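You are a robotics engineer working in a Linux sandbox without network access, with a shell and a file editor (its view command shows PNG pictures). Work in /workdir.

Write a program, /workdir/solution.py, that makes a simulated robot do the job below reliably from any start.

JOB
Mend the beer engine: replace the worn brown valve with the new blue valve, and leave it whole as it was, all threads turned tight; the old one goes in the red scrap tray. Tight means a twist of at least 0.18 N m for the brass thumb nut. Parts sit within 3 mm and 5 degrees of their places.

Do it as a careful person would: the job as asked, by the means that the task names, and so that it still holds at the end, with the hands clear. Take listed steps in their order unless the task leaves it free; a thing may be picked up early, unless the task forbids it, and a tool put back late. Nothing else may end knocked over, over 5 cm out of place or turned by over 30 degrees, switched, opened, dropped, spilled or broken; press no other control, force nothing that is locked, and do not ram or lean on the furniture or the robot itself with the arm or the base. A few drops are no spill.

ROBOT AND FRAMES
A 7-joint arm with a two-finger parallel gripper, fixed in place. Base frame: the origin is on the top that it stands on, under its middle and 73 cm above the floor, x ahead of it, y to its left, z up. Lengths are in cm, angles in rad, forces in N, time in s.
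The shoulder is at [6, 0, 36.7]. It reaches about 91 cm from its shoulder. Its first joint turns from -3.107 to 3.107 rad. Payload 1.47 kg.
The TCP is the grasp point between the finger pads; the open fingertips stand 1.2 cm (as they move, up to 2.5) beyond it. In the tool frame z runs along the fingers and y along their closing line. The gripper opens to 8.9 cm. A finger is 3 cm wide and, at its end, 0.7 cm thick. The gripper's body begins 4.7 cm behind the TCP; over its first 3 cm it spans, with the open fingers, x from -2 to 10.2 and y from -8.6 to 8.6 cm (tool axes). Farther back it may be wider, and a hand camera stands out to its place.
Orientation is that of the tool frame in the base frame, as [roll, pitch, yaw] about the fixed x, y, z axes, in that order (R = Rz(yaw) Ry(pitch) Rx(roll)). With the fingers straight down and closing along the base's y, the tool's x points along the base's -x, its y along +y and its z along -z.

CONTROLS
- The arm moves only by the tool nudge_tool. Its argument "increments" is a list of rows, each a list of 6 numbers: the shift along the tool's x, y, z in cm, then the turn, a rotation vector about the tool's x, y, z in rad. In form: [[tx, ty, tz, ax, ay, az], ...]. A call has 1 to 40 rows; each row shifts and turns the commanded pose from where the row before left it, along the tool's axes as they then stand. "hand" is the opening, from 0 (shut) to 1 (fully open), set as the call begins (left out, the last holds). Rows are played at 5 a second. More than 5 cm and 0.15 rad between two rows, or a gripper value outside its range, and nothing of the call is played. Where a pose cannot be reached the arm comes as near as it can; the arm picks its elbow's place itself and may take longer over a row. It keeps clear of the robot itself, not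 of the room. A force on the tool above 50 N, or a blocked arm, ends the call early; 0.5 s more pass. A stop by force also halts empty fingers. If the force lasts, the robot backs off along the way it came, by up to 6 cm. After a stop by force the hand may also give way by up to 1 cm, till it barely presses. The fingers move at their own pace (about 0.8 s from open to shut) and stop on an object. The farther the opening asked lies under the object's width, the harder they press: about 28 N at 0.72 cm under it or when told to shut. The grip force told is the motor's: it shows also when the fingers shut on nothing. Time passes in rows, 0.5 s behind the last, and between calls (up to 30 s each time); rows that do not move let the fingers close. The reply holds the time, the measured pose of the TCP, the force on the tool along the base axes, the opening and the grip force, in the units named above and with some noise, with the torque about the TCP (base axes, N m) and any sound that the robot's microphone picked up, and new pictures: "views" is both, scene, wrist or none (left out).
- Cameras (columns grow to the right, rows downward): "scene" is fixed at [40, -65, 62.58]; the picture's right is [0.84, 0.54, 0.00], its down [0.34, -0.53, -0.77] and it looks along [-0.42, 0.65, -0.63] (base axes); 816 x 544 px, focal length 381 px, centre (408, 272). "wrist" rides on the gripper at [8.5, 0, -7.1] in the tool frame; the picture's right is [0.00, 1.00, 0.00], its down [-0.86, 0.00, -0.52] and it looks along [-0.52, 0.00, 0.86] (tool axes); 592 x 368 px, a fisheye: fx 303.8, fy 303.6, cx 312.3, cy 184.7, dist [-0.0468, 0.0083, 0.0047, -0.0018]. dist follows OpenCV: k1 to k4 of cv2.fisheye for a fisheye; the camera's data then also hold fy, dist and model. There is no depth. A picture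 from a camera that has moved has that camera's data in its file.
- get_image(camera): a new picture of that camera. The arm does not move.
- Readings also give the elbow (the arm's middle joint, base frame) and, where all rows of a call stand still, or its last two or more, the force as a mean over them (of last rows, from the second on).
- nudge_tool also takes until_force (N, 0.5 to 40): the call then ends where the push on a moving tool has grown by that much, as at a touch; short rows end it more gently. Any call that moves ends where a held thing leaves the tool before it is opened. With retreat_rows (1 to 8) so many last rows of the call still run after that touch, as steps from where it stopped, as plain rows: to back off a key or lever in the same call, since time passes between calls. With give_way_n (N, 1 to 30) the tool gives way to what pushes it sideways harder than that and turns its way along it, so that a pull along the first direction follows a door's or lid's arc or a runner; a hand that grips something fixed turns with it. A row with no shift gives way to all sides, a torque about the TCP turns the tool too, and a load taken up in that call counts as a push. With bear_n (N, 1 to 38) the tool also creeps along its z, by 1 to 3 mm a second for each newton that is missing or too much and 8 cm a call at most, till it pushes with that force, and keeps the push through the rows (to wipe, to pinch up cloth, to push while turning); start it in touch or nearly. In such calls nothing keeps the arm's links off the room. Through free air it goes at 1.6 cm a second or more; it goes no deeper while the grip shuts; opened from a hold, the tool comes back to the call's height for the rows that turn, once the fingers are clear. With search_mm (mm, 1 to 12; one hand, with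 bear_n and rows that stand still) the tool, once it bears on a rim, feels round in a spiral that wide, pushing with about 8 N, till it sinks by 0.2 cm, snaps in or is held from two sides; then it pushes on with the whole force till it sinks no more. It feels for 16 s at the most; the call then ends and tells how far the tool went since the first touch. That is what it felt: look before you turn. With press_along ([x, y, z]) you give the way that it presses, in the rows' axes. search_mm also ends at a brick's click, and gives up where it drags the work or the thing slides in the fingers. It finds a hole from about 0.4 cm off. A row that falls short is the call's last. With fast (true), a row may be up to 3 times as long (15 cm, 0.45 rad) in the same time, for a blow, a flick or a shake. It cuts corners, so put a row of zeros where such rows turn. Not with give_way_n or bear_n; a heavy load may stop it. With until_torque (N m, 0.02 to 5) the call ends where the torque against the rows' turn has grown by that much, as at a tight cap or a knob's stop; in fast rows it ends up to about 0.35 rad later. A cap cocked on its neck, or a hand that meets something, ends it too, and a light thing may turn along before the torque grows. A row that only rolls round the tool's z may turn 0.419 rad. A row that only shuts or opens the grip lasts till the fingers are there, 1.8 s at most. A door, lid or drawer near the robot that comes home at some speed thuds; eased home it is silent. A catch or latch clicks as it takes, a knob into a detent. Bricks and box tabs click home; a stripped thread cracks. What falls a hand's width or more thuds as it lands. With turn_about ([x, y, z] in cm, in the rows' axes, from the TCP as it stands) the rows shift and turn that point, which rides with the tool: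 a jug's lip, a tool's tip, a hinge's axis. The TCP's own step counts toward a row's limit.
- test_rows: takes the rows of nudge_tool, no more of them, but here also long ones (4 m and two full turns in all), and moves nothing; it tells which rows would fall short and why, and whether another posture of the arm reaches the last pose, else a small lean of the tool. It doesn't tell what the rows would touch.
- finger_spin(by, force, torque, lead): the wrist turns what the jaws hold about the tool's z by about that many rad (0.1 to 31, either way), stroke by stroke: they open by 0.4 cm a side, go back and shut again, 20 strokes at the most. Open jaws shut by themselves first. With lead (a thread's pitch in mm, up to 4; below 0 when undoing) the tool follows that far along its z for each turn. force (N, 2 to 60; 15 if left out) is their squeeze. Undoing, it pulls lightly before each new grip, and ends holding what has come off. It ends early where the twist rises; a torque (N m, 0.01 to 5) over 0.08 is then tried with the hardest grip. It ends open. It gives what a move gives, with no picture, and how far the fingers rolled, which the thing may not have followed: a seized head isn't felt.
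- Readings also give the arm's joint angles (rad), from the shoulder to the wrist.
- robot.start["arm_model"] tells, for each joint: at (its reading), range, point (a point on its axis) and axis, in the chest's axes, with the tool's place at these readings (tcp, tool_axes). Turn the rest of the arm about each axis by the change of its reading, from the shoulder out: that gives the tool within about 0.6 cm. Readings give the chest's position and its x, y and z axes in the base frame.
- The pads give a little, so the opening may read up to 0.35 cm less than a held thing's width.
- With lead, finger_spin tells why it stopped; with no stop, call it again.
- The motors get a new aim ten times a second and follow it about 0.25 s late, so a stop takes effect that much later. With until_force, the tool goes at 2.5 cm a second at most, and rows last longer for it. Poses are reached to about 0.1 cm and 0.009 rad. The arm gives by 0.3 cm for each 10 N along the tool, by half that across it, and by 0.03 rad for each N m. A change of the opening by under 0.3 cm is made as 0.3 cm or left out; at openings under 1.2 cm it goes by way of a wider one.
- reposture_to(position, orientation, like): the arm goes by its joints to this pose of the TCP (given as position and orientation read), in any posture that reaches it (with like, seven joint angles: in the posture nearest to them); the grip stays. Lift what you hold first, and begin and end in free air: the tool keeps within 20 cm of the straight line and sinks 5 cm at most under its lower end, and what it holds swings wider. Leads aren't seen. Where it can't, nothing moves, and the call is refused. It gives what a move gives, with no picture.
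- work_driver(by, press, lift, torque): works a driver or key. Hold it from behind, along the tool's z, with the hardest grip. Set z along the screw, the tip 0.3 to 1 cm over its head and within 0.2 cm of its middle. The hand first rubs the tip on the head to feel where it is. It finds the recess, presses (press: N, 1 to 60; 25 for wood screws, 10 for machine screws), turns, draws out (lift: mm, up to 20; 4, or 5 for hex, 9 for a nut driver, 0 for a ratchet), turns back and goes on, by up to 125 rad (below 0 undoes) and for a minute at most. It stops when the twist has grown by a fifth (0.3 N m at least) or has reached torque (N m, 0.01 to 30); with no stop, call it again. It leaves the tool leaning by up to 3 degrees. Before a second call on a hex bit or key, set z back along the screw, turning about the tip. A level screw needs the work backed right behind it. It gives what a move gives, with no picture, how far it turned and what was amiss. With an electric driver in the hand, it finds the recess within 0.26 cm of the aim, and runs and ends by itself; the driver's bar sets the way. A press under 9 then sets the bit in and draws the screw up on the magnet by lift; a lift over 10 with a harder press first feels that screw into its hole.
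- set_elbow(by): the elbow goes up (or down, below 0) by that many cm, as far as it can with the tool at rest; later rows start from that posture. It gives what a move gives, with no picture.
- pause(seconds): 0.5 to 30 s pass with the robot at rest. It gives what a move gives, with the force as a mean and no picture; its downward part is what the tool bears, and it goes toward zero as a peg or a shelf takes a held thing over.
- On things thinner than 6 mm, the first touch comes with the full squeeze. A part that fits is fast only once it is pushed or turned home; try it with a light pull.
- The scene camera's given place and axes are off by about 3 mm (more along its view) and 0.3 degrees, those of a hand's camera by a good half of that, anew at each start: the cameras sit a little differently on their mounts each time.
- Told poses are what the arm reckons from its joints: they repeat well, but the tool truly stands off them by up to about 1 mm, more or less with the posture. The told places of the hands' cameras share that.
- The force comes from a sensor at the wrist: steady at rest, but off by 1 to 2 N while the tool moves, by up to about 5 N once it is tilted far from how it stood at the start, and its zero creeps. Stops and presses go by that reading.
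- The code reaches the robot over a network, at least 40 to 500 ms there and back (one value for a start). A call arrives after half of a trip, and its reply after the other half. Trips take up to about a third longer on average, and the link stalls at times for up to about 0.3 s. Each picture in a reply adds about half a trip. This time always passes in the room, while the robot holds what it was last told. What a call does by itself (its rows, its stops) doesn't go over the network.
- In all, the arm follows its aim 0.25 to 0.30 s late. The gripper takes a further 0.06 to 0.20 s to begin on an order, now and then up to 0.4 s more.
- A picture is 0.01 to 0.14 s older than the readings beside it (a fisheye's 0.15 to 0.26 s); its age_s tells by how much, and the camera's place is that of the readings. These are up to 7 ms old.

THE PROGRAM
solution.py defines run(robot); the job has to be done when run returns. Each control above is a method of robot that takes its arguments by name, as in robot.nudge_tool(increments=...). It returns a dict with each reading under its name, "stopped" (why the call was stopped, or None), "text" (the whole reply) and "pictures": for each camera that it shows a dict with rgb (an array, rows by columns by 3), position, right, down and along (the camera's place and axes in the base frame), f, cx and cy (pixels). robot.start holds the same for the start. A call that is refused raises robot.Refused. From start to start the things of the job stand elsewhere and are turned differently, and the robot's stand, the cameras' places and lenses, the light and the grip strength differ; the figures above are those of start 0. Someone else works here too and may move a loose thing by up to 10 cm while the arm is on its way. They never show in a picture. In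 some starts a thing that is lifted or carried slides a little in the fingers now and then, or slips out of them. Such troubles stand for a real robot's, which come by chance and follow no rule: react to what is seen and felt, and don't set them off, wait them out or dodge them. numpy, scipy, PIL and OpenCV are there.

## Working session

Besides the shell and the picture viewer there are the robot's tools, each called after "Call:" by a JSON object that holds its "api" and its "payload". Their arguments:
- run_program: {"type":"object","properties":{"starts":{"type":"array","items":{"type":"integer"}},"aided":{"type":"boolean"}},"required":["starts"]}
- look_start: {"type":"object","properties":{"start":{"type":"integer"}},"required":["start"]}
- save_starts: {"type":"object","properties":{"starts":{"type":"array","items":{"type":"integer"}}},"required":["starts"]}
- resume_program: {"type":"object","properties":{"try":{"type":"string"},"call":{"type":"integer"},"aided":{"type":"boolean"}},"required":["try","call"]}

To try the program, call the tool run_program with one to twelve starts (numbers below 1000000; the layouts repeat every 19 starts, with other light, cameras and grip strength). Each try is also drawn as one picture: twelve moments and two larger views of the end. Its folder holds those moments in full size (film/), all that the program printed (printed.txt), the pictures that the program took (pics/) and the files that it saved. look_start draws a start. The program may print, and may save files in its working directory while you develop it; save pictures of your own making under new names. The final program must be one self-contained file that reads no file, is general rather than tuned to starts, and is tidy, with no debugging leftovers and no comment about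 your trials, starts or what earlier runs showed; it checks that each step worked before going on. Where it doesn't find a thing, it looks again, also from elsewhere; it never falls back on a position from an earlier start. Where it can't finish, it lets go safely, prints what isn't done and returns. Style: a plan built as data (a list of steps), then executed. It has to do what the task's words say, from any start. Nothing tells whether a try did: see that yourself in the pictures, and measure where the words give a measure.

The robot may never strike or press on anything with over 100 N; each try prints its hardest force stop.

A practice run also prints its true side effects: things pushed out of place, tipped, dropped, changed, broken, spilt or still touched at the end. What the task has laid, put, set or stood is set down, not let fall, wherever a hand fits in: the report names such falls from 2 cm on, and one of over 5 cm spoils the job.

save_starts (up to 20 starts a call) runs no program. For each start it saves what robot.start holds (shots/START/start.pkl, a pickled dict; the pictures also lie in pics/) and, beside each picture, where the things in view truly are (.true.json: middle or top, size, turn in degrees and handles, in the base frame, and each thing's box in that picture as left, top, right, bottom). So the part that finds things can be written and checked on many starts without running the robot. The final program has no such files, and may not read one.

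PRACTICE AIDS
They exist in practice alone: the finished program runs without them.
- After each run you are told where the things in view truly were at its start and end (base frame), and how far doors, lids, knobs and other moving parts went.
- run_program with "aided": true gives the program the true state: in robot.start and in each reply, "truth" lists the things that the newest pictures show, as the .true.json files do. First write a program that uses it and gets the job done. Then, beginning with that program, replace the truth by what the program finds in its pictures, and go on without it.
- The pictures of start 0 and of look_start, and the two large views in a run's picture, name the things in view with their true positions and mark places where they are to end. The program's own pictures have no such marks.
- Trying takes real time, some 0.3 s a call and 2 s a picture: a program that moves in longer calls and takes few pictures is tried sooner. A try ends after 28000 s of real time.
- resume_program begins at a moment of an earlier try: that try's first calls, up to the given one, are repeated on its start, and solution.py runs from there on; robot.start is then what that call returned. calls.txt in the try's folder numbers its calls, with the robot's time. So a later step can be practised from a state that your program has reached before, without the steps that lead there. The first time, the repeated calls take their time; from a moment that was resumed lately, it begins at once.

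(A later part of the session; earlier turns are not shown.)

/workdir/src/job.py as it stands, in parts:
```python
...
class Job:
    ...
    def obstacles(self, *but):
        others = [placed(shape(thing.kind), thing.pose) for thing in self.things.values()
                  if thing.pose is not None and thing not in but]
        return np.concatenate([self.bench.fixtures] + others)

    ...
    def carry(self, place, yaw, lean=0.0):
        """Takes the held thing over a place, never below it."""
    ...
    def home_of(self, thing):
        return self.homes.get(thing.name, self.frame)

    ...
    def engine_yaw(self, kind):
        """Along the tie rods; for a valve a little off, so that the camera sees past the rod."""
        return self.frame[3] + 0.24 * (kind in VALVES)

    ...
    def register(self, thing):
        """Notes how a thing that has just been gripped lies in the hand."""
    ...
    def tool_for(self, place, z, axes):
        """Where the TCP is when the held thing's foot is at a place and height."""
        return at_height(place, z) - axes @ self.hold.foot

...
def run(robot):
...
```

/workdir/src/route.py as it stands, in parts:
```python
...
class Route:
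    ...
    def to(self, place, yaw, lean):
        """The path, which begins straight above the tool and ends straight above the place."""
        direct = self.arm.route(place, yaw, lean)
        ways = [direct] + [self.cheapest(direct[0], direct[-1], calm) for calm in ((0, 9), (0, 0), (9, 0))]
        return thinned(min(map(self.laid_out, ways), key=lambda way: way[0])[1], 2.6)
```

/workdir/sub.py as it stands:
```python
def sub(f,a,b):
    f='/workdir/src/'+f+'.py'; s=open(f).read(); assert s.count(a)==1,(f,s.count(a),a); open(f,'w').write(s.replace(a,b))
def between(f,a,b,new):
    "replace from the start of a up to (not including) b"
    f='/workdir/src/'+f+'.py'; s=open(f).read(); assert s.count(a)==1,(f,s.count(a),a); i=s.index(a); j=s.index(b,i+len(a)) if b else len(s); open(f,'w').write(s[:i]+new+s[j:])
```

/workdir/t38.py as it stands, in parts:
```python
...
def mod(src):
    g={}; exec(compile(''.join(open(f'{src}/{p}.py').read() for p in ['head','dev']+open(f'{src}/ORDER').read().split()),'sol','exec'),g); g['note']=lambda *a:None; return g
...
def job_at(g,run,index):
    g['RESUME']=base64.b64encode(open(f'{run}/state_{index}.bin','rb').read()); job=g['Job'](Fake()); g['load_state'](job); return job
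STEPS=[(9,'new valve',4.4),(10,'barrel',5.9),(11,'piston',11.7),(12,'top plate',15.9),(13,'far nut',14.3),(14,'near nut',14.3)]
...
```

View /workdir/tmp/m.png

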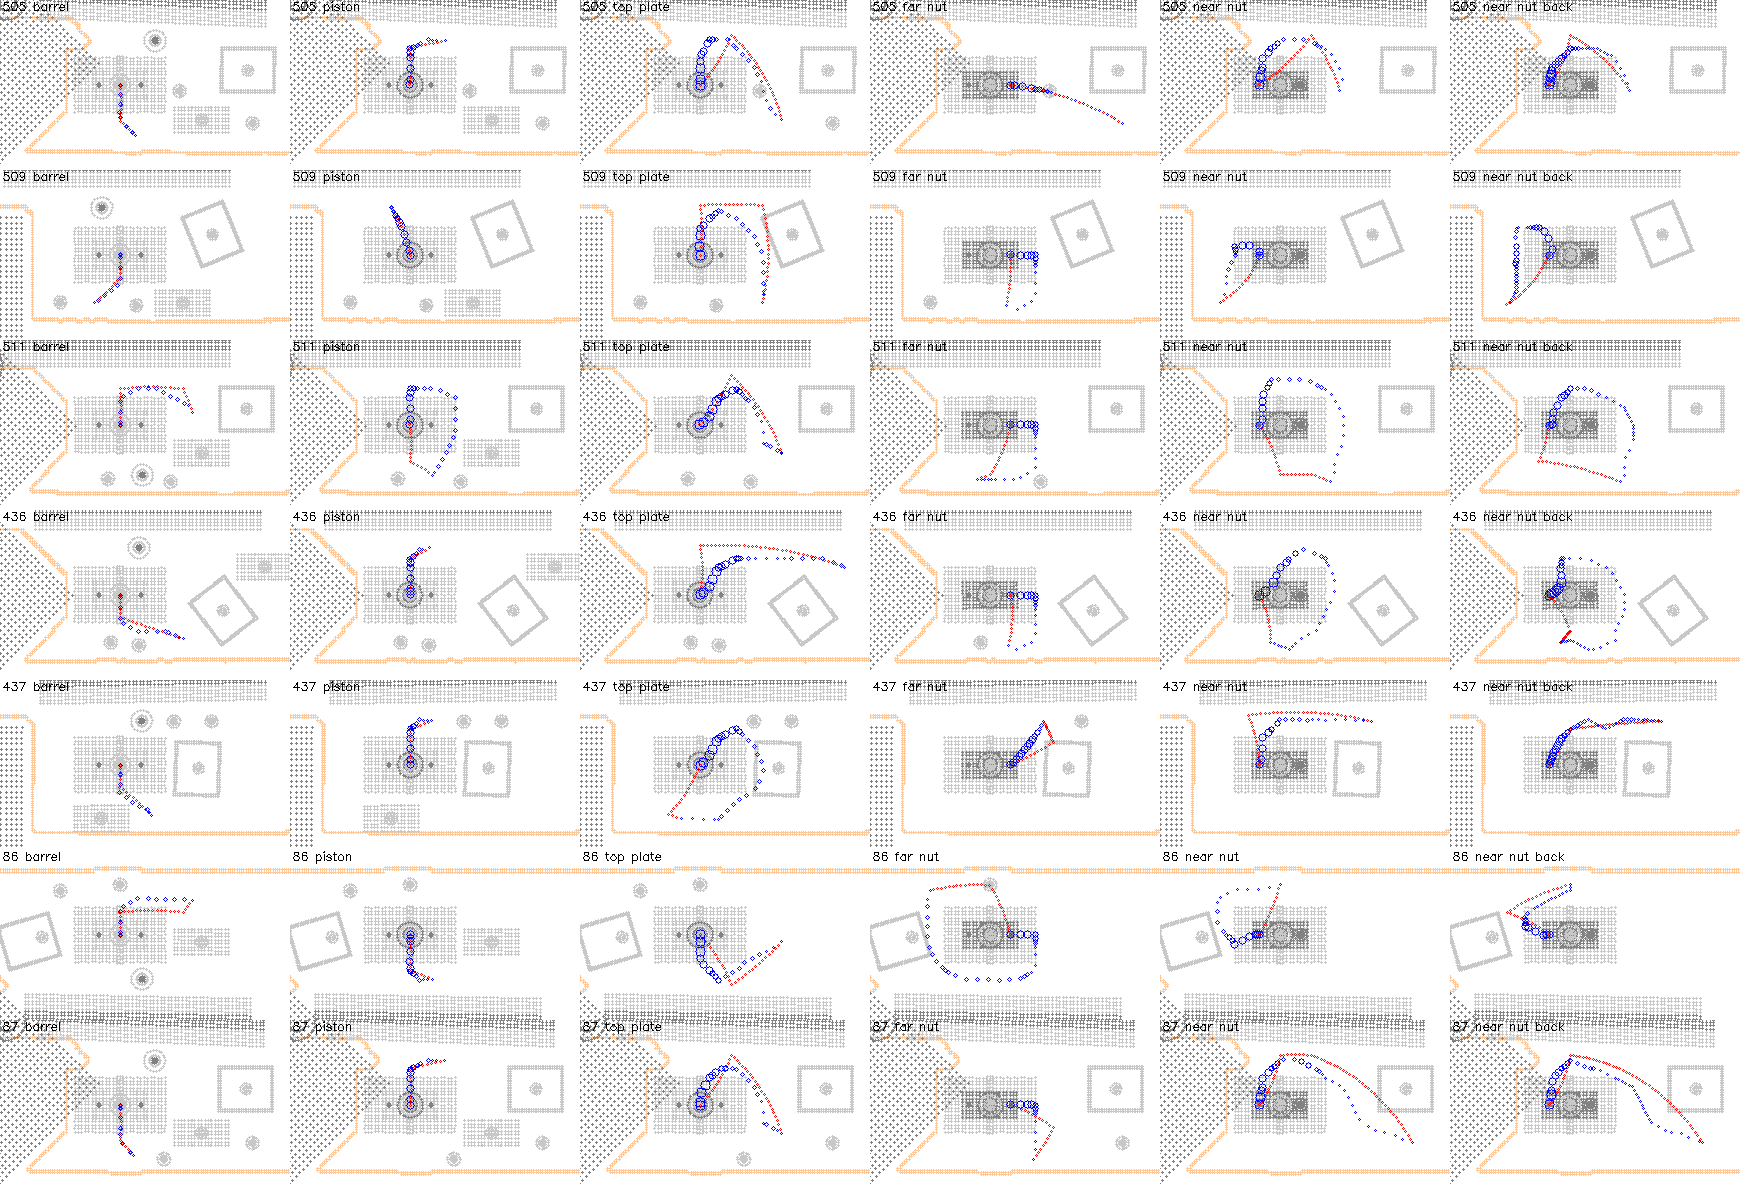

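```bash
cd /workdir && grep -n "def carry" -B2 -A42 tmp/src_065/job.py | head -70
```

```text
145-            self.expect(self.cross(place, yaw, lean, opening), "the arm cannot get across")
146-
147:    def carry(self, place, yaw, lean=0.0):
148-        """Takes the held thing over a place, never below it, keeping it low and well inside the bench's edge."""
149-        arm, points = self.arm, self.obstacles() + self.hold.further_slide * UP
150-        blocks = hand_blocks(arm.width) + [self.hold.block]
151-
152-        def laid_out(stations):
153-            path = [(arm.aim, arm.aim_axes)] + path_through([station * [1, 1, 0, 1, 1] for station in stations], 1.0)
154-            cramps = np.array([cramp(*pose) for pose in path])
155-            least = np.maximum([headroom(points, *pose, blocks, 1.0) for pose in path], 19.0 * (cramps > 0.5))
156-            least[0], least[-1] = max(least[0], arm.aim[2]), max(least[-1], place[2])
157-            rows = np.arange(len(path))
158-            heights = (least - 2.0 * np.maximum(np.abs(rows - rows[:, None]) - 1, 0)).max(1)
159-            fall, edge = heights - blocks[-1][3], self.bench.edge_from(np.array([point for point, _ in path]))
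160-            needless = np.maximum(cramps - cramps[[0, -1]].max(), 0)
161-            cost = np.sum(1 + (fall / 3) ** 2 + 2 * np.maximum(6 + 1.2 * fall - edge, 0) + 10 * needless ** 2)
162-            return cost, [(at_height(point, z), axes) for (point, axes), z in zip(path, heights)]
163-
164-        order = 1 if apart(arm.aim, self.frame) < apart(place, self.frame) else -1
165-        ways = [placed(np.array(way), self.frame) for x in (-14, -7, 0, 7, 14) for y in (-11, -8, -5, 5, 8, 11)
166-                for way in ([(x, y, 0)], [(0, y, 0), (x, y, 0)][::order])[:2 if x else 1]]
167-        slants = {(round(arm.yaw, 2), round(arm.lean, 2)), (round(wrap(yaw), 2), round(lean, 2))}
168-        detours = [[arm.station(corner, *slant) for corner in way] for way in ways for slant in slants
169-                   if all(within_reach(corner, tool_axes(*slant)) for corner in way)]
170-        start, *direct, end = arm.route(place, yaw, lean)
171-        path = min((laid_out([start, *via, end]) for via in [direct] + detours), key=lambda way: way[0])[1]
172-        note('carry', len(path), np.array([p[2] - self.hold.foot[2] for p, _ in path[::3]]))  #D
173-        self.rise(path[0][0][2])
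174-        arrived = arm.follow(path[1:])
175-        self.check_hold()
176-        return arrived
177-
178-    def expect(self, went_well, complaint):
179-        self.check_hold()
180-        if not went_well:
181-            raise Trouble(complaint)
182-
183-    def rise(self, z):
184-        """Straight up. If the wrist comes to the end of its bend, an empty hand gives up its lean on the way."""
185-        arm = self.arm
186-        risen = arm.aim[2] > z - 0.1 or arm.to_height(z, 1.5 if self.hold else 3.0)
187-        if not (risen or self.hold or arm.reading["stopped"]):
188-            risen = arm.line(at_height(arm.aim, z), tool_axes(arm.yaw), 1.5)
189-        self.expect(risen, "the arm cannot rise")
```

```bash
cd /workdir && cat > t39.py <<'E'
import sys,glob,numpy as np
from multiprocessing import Pool
from t38 import mod,job_at,STEPS
def one(run):
    g=mod('/workdir/src'); res=[]
    for index,name,z in STEPS:
      for back in (0,1):
        job=job_at(g,run,index); th=job.things[name]; arm=job.arm; yaw=th.pose[3] if 'valve' not in name else job.engine_yaw(th.kind)
        def put(place,yaw):
            arm.aim,arm.aim_axes=place,g['tool_axes'](yaw); arm.reading=dict(position=place,orientation=g['Rotation'].from_matrix(arm.aim_axes).as_euler('xyz'),width=th.kind.width,grasp_force=20,**{'joint angles':[0]*6+[g['wrap'](g['outward'](place)-yaw)]})
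        put(g['grip_place'](th.kind,th.pose,yaw,0.0),yaw); job.foot_seen=lambda p:(None,0); g['truth_in_hand']=lambda n:''; pose=th.pose; job.register(th)
        out=[]; job.rise=lambda z:out.append((g['at_height'](arm.aim,z),arm.aim_axes)); arm.follow=lambda p,*a,**k:out.extend(p)
        ey=job.engine_yaw(th.kind)
        if back:
            put(job.tool_for(job.home_of(th),th.kind.free,g['tool_axes'](ey)),g['outward'](job.home_of(th))+2.3 if 'nut' in name else ey); job.carry(job.tool_for(pose,2,g['tool_axes'](yaw)),yaw)
        else: job.carry(job.tool_for(job.home_of(th),z,g['tool_axes'](ey)),ey)
        P=np.array([np.r_[p,g['bearing'](a[:,0])] for p,a in out]); P[:,3]=np.unwrap(P[:,3])
        t=np.arange(0,len(P)+2,0.25); Q=np.stack([np.interp(t,np.arange(len(P)),c) for c in P.T],1)
        for i in range(1,len(Q)): Q[i]=Q[i-1]+(Q[i]-Q[i-1])*0.3
        pts=job.obstacles(); bl=g['hand_blocks'](arm.width)+[job.hold.block]
        gaps=[g['gap_to']((g['nearby'](pts,q[:3],g['tool_axes'](q[3]))-q[:3])@g['tool_axes'](q[3]),bl) for q in Q]
        res.append('%s%s %.1f/%d'%(name[:5],'<' if back else '>',min(gaps),len(P)))
    return run.split('start')[1]+' '+' '.join(res)
if __name__=='__main__':
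    runs=[r for a in sys.argv[1:] for r in sorted(glob.glob('/workdir/runs/'+a))]
    print('\n'.join(Pool(2).map(one,runs)))
E
time OMP_NUM_THREADS=1 python3 t39.py '066*' 064_start{436,437} 053_start{86,87}
```

```text
505 new v> 0.7/18 new v< 0.6/18 barre> 1.4/8 barre< 1.4/8 pisto> 1.4/13 pisto< 1.5/13 top p> 0.7/23 top p< 0.9/23 far n> 0.4/18 far n< 0.9/29 near > 0.6/21 near < 0.9/29
509 new v> 0.7/12 new v< 0.7/12 barre> 1.2/9 barre< 1.2/9 pisto> 1.1/10 pisto< 1.1/10 top p> 0.8/23 top p< 0.8/23 far n> 0.6/15 far n< 1.0/25 near > 0.6/14 near < 0.7/29
511 new v> 0.7/7 new v< 1.0/7 barre> 1.0/15 barre< 0.8/15 pisto> 1.4/23 pisto< 1.4/23 top p> 0.8/24 top p< 0.9/24 far n> 0.6/22 far n< 0.8/27 near > 0.6/26 near < 0.9/31
436 new v> 0.6/15 new v< 0.7/15 barre> 0.9/14 barre< 1.0/14 pisto> 1.5/12 pisto< 1.5/12 top p> 0.8/24 top p< 0.9/24 far n> 0.6/16 far n< 0.9/25 near > 0.7/32 near < 0.8/41
437 new v> 0.7/20 new v< 0.8/20 barre> 1.3/10 barre< 1.3/10 pisto> 1.2/12 pisto< 1.2/12 top p> 0.8/29 top p< 0.9/29 far n> 0.9/14 far n< 0.9/37 near > 0.6/20 near < 0.9/38
86 new v> 0.9/9 new v< 1.0/9 barre> 1.0/13 barre< 0.9/13 pisto> 1.3/13 pisto< 1.2/13 top p> 0.7/18 top p< 0.9/18 far n> 0.6/32 far n< 0.7/36 near > 0.5/20 near < 1.0/23
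87 new v> 0.8/17 new v< 0.7/17 barre> 1.4/8 barre< 1.4/8 pisto> 1.4/13 pisto< 1.5/13 top p> 0.8/22 top p< 0.9/22 far n> 0.6/13 far n< 0.9/32 near > 0.8/30 near < 0.8/39
real	0m56.095s
user	1m37.479s
sys	0m0.472s
```

```bash
cd /workdir && python3 - <<'E'
from sub import *
sub('route','[1], 2.6)','[1], 2.0)')
E
cat exp/drop3.py; for s in 6 8 0 2; do echo "--- $s"; grep -n -E "TROUBLE|no room|not to be|FAIL|DROP|LAND" runs/067_start$s/log.txt | cut -c1-200 | tail -14; done
```

```text
def run(robot):
    try: run2(robot)
    except Exception:
        import traceback; note('CRASH', traceback.format_exc())
def run2(robot):
    raw = robot; robot = Logged(robot); job = Job(robot); arm = job.arm
    rng = np.random.default_rng(int(abs(raw.start['position'][0]) * 1000) + int(raw.start['pictures']['wrist']['rgb'].sum()) % 1000)
    for step in PLAN[:5]: job.do(*step)
    side = job.bench.leaflet[0]; flip = np.array([1, side, 1])
    note('SIDE', job.bench.leaflet, 'r', apart(job.frame, SHOULDER), 'edge', float(job.bench.edge_from(at_height(job.frame, 0)[None])[0]))
    alive = ['near nut', 'far nut']; t0 = time.time()
    for k in range(22):
        if not alive or time.time() - t0 > 3600: break
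        nut = job.things[alive[k % len(alive)]]; other = job.things['far nut' if nut.name == 'near nut' else 'near nut']
        try:
            job.do('fetch', nut)
            while True:
                p = np.array([rng.uniform(-8, 12), rng.uniform(-7.5, 7.5), 0]); rod = np.array([np.sign(p[0]) * ROD_X, 0, 0])
                if rng.random() < 0.3: p = rod + rng.uniform(0.2, 3.5) * heading(rng.uniform(0, 6.28))
                d = unit(p - rod); a = p + 3 * d
                if min(np.hypot(*p[:2]), np.hypot(*a[:2])) > 3.6 and apart(placed(a, job.frame), SHOULDER) > 22: break
            yaw = job.frame[3]; axes = tool_axes(yaw); blocks = hand_blocks(arm.width) + [job.hold.block]
            pts = [placed(p + s * d, job.frame) for s in (3, 2, 1, 0, -1)]
            z = max(max(headroom(job.obstacles(), q, axes, blocks, 1.0) for q in pts), 16.1 - 2 * max(np.linalg.norm(p - rod) - 5, 0))
            job.carry(at_height(pts[0], z), yaw); arm.to_height(z); job.check_hold()
            arm.follow([(at_height(q, z), axes) for q in pts[1:4]], 1, hand=(arm.width + 0.8) / FULL_OPENING) if False else None
            arm.follow([(at_height(q, z), axes) for q in pts[1:4]], 1); job.check_hold()
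            at = job.held_pose(); nut.last = at; job.hold = None
            arm.follow([], 4, hand=(arm.width + 0.5) / FULL_OPENING); job.rise(30); arm.follow([], 15)
            found = None
            for vp in [None] + list(job.viewpoints(job.frame))[1:3]:
                if vp: job.view_from(*vp)
                else: arm.follow([], 1, views='both')
                ts = [t for t in STATE['truth'] if t['name'] == 'brass thumb nut' and (other.pose is None or apart(t['centre'], other.pose) > 1.0) and (other.name in alive or t['centre'][2] > -5)]
                if ts: found = ts[0]; break
            note('RESULT', job.bench.local(at[:3]) * flip, found and job.bench.local(np.array(found['centre'])) * flip, found and found.get('tilt'))
            if not found or found['centre'][2] < -5: raise Trouble('lost')
            job.do('withdraw')
        except (Trouble, robot.Refused) as t:
            note('DEAD', nut.name, t); alive.remove(nut.name)
            if job.hold: job.lower_load()
            if nut.pose is None or not job.on_bench(nut): nut.pose = pose_at(nut.pose if nut.pose is not None else [-60, -60], 0)
    job.rise(28)
--- 6
134:534 929s TROUBLE there is no room to grip the near nut
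136:534 929s TROUBLE there is no room to grip the near nut
138:534 929s TROUBLE there is no room to grip the near nut
140:534 929s TROUBLE there is no room to grip the near nut
142:534 929s TROUBLE there is no room to grip the near nut
143:534 929s DEAD near nut there is no room to grip the near nut
145:534 929s TROUBLE there is no room to grip the far nut
147:534 929s TROUBLE there is no room to grip the far nut
149:534 929s TROUBLE there is no room to grip the far nut
151:534 929s TROUBLE there is no room to grip the far nut
153:534 929s TROUBLE there is no room to grip the far nut
154:534 929s DEAD far nut there is no room to grip the far nut
--- 8
189:946 1627s TROUBLE there is no room to grip the near nut
191:946 1627s TROUBLE there is no room to grip the near nut
193:946 1627s TROUBLE there is no room to grip the near nut
195:946 1627s TROUBLE there is no room to grip the near nut
197:946 1627s TROUBLE there is no room to grip the near nut
198:946 1627s DEAD near nut there is no room to grip the near nut
--- 0
160:752 1449s TROUBLE there is no room to grip the far nut
162:752 1449s TROUBLE there is no room to grip the far nut
164:752 1449s TROUBLE there is no room to grip the far nut
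166:752 1449s TROUBLE there is no room to grip the far nut
168:752 1449s TROUBLE there is no room to grip the far nut
169:752 1449s DEAD far nut there is no room to grip the far nut
--- 2
67:277 542s TROUBLE the far nut is not to be found
70:327 657s TROUBLE the far nut is not to be found
73:379 775s TROUBLE the far nut is not to be found
76:433 896s TROUBLE the far nut is not to be found
79:485 993s TROUBLE the far nut is not to be found
80:485 993s DEAD far nut the far nut is not to be found
```

```bash
cd /workdir && for a in "6 126,134" "8 181,189" "0 152,160" "2 60,70"; do set -- $a; echo "--- $1"; grep -E "SIDE|mount" runs/067_start$1/log.txt | cut -c1-220; sed -n $2p runs/067_start$1/log.txt | cut -c1-260; done; cat src/dev.py; cat rp.py; ls runs/067_start6 keep
```

```text
--- 6
23 39s mount [0.06 0.17 -0.17 -0.001 -0.000 -0.000] frame [28.73 -20.68 0.00 -0.78 0.00 0.00]
164 308s SIDE (1 -8.58 10.30 -0.16) r 30.73 edge 14.10
494 861s at near nut T(0.13 -0.07 z0.0 t0 y65.0)
501 868s hold near nut [-0.005 -0.00 2.72] -0.00 seen [-0.13 0.012 2.80] w 2.73 H[0.05 0.04 2.72]t0
501 868s carry 32 [2.00 2.00 3.21 2.60 3.61 9.61 10.90 9.61 10.38 10.38 13.61]
506 883s !! heard: thud
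509 889s RESULT [-4.75 4.18 13.62] [-10.90 -1.28 1.10] 164
520 906s guess near nut 0.46 [19.84 -13.84 1.65 -0.000 0.28 2.88] T(0.07 -0.04 z-0.1 t164 y63.0)
534 929s checked ((0.57 [20.62 -13.91 0.36 2.79 -0.13 -0.45])) T(-0.20 -0.08 z-0.1 t164 y63.0)
534 929s grip near nut inf 0.76 0.00
534 929s TROUBLE there is no room to grip the near nut
--- 8
23 39s mount [0.03 0.16 0.011 -0.000 0.000 0.000] frame [24.24 25.25 0.00 0.78 0.00 0.00]
172 318s SIDE (1 1.65 13.60 -0.02) r 31.15 edge 12.54
878 1512s at near nut T(-0.01 -0.00 z0.0 t0 y-120.0)
885 1519s hold near nut [-0.04 -0.00 2.75] -0.00 seen [-0.15 0.016 2.83] w 2.75 H[-0.03 -0.05 2.75]t0
885 1519s carry 36 [2.00 2.60 4.40 4.40 4.40 3.05 2.60 7.35 7.62 7.35 7.35 11.40]
890 1538s !! heard: thud
893 1544s RESULT [-3.62 5.04 13.36] [-11.16 1.18 1.10] 165
902 1558s guess near nut 0.38 [15.82 17.85 -0.03 -2.79 -0.41 -0.33] T(-0.08 0.06 z-0.1 t165 y148.0)
915 1579s checked ((0.36 [15.93 18.36 0.12 -2.79 0.17 -0.38])) T(-0.15 -0.04 z-0.1 t165 y148.0)
946 1627s grip near nut inf -1.08 0.00
946 1627s TROUBLE there is no room to grip the near nut
--- 0
23 43s mount [0.015 -0.013 -0.48 0.001 0.004 0.002] frame [5.68 -35.00 0.00 -1.57 0.00 0.00]
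161 349s SIDE (1 7.26 13.60 0.04) r 35.00 edge 15.54
717 1373s at far nut T(0.08 -0.02 z2.1 t0 y-4.0)
724 1381s hold far nut [-0.014 -0.00 2.64] -0.00 seen [-0.12 0.006 2.70] w 2.75 H[-0.03 -0.09 0.54]t0
724 1381s carry 34 [2.00 2.00 2.00 2.00 2.00 2.00 7.46 5.46 4.80 4.80 6.13 10.13]
729 1402s !! heard: thud
732 1409s RESULT [11.22 0.61 10.17] [12.20 -0.99 1.40] 62
741 1426s guess far nut 0.51 [4.15 -47.99 0.88 0.84 -1.07 0.67] T(0.17 0.18 z-0.7 t62 y-169.0)
752 1449s checked ((0.66 [4.26 -47.81 1.01 1.40 -0.97 0.60])) T(0.08 0.04 z-0.7 t62 y-169.0)
752 1449s grip far nut inf 1.61 0.00
752 1449s TROUBLE there is no room to grip the far nut
--- 2
23 44s mount [0.04 0.06 0.15 0.002 0.003 0.001] frame [28.75 -20.70 0.00 -0.79 0.00 0.00]
166 323s SIDE (1 -7.59 13.93 -0.02) r 30.76 edge 14.10
196 373s RESULT [7.57 -5.79 13.42] [2.47 -14.67 0.80] 0
205 388s guess near nut 0.82 [19.33 -32.60 0.24 -0.70 0.13 0.49] T(0.42 -0.11 z0.0 t0 y150.0)
216 410s checked ((0.92 [20.11 -32.82 -0.06 0.00 -0.016 -0.013])) T(0.00 0.01 z0.0 t0 y150.0)
217 414s grip far nut 12.12 1.34 0.00
226 428s see 1.50 [21.92 -32.52 0.00 -0.79 0.00 0.00] 0.37 shown 1.00 moved [-1.38 -0.42]
264 492s guess far nut 0.44 [22.65 -33.20 0.71 2.79 -0.15 -1.12] T(-1.88 0.31 z0.0 t0 y150.0)
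277 542s checked ((0.20 [20.92 -33.42 1.53 -0.000 0.11 1.78])) T(-1.55 0.66 z0.0 t0 y150.0)
277 542s TROUBLE the far nut is not to be found
315 607s guess far nut 0.44 [22.61 -33.24 0.70 2.79 -0.22 -1.10] T(-1.84 0.31 z0.0 t0 y150.0)
327 657s checked ((0.20 [20.91 -33.32 1.63 -0.000 0.12 1.83])) T(-1.54 0.57 z0.0 t0 y150.0)
327 657s TROUBLE the far nut is not to be found

import pickle, time
STATE = {'n': 0, 'clock': 0, 'truth': [], 'last': None}
def fmt(a):
    if isinstance(a, (list, tuple)): return '(' + ' '.join(fmt(x) for x in a) + ')'
    if isinstance(a, np.ndarray): return '[' + ' '.join('%.2f' % x if abs(x) > 0.02 or x == 0 else '%.3f' % x for x in a.ravel()) + ']'
    if isinstance(a, float): return '%.2f' % a
    return str(a)
def note(*a):
    with open('log.txt', 'a') as f: f.write('%d %.0fs ' % (STATE['n'], STATE['clock']) + ' '.join(fmt(x) for x in a) + '\n')
NAMES = {'near nut': 'brass thumb nut', 'far nut': 'brass thumb nut', 'barrel': 'clear barrel', 'old valve': 'worn brown valve', 'new valve': 'blue valve', 'tray': 'red scrap tray'}
def true_thing(name, near):
    ts = [t for t in STATE['truth'] if t['name'] == NAMES.get(name, name)]
    return min(ts, key=lambda t: np.linalg.norm(np.array(t['centre']) - near[:3])) if ts else None
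def truth(name, pose):
    t = true_thing(name, pose)
    return 'T(%.2f %.2f z%.1f t%s y%s)' % (t['centre'][0] - pose[0], t['centre'][1] - pose[1], t['foot_top_z'][0], t.get('tilt'), t['yaw']) if t else ''
def truth_in_hand(name):
    r = STATE['last']; p = np.array(r['position']); t = true_thing(name, p)
    if not t: return ''
    R = Rotation.from_euler('xyz', r['orientation']).as_matrix()
    return 'H' + fmt((np.array([*t['centre'][:2], t['foot_top_z'][0]]) - p) @ R) + 't%s' % t.get('tilt')
class Logged:
    def __init__(s, robot):
        s.r = robot; s.start = robot.start; s.Refused = robot.Refused; STATE['truth'] = robot.start.get('truth', []); STATE['last'] = robot.start; s.prev = {}
    def __getattr__(s, name):
        def call(**k):
            r = getattr(s.r, name)(**k); STATE['n'] += 1
            if 'position' in r: STATE['last'] = r; STATE['clock'] = r['clock']
            if r.get('truth'):
                STATE['truth'] = r['truth']
            d = {x: y for x, y in r.items() if x != 'pictures'}; d['call'] = (name, k); d['n'] = STATE['n']
            with open('log.pkl', 'ab') as f: pickle.dump(d, f)
            for l in r['text'].split('\n'):
                if 'heard' in l or ('reach' in l and name != 'test_rows') or (r.get('stopped') and l.startswith('stopped') and not any(u in k for u in ('until_force', 'until_torque'))): note('!!', l[:150])
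            return r
        return call

RESUME = None
def save_state(job, index):
    import zlib
    b = job.bench and {k: v for k, v in vars(job.bench).items() if k not in ('cells',)}
    if b: b['room'], b['inland'] = (np.round(np.minimum(b[k], 12) * 8).astype(np.uint8) for k in ('room', 'inland')); b['fixtures'] = b['fixtures'].astype(np.float32)
    plain = {k: v for k, v in vars(job).items() if k not in ('robot', 'arm', 'bench', 'things', 'views', 'hold')}
    d = dict(n=STATE['n'], index=index, plain=plain, bench=b, mount=job.arm.mount, aim=(job.arm.aim, job.arm.aim_axes),
             things={n: ([k for k, v in globals().items() if v is t.kind][0], {a: b for a, b in vars(t).items() if a not in ('name', 'kind')}) for n, t in job.things.items()})
    open('state_%d.bin' % index, 'wb').write(zlib.compress(pickle.dumps(d)))
def load_state(job):
    import zlib, base64
    if RESUME is None: return 0
    d = pickle.loads(zlib.decompress(base64.b64decode(RESUME)))
    vars(job).update(d['plain']); job.arm.mount = d['mount']; job.arm.aim, job.arm.aim_axes = d['aim']; STATE['n'] = d['n']
    job.things = {n: Thing(n, globals()[k], **rest) for n, (k, rest) in d['things'].items()}
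    b = job.bench = Bench.__new__(Bench); vars(b).update(d['bench']); b.cells = lattice([0, 0], b.HALF, b.CELL)
    b.room, b.inland = b.room / 8, b.inland / 8
    return d['index']
"pictures of a run as Views"
from dv import *
import os,zlib
from PIL import Image
os.chdir('/workdir/tmp')
M=load('head','dev','parts','view','fit','bench','arm','job')
np.set_printoptions(precision=2,suppress=True,linewidth=200)
def log(run):
    f=open(f'/workdir/runs/{run}/log.pkl','rb'); L=[]
    while True:
        try: L.append(pickle.load(f))
        except EOFError: return L
def mount(run):
    for l in open(f'/workdir/runs/{run}/log.txt'):
        if ' mount ' in l: return np.array([float(x) for x in l.split('[')[1].split(']')[0].split()])
def pics(run):
    "call number of the log -> picture file"
    L=[d['n'] for d in log(run) if d['call'][0]=='get_image' and d['call'][1]['camera']=='wrist']
    F=sorted(glob.glob(f'/workdir/runs/{run}/pics/*_wrist.png'),key=lambda f:int(f.split('/')[-1].split('_')[0]))[1:]
    assert len(L)==len(F),(len(L),len(F)); return dict(zip(L,F))
def view(f,m):
    p=json.load(open(f[:-4]+'.json')); p['rgb']=np.array(Image.open(f).convert('RGB')); return M.View(p,m)
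def crop(v,p,half,size=150):
    u,w=v.project(np.array(p,float)); s=size/(2*half*v.scale(np.array(p,float)))
    A=np.array([[s,0,size/2-s*u],[0,s,size/2-s*w]])
    return cv2.warpAffine(v.picture['rgb'][...,::-1].astype(np.uint8),A,(size,size),flags=cv2.INTER_CUBIC),A
def overlay(v,kind,pose,half,size=250,green=False):
    im,A=crop(v.greenness if green else v,M.middle(kind,pose),half,size); im=im.copy()
    pts,_=M.outline(kind.whole,pose,v.eye)
    for q in v.project(M.placed(pts,pose))[::2]: cv2.circle(im,tuple(int(x) for x in A@[*q,1]),0,(0,0,255),-1)
    return im
keep:
054_start83
065_start505
065_start509
065_start511

runs/067_start6:
calls.txt
film
film.png
log.pkl
log.txt
pics
printed.txt
solution.py
```

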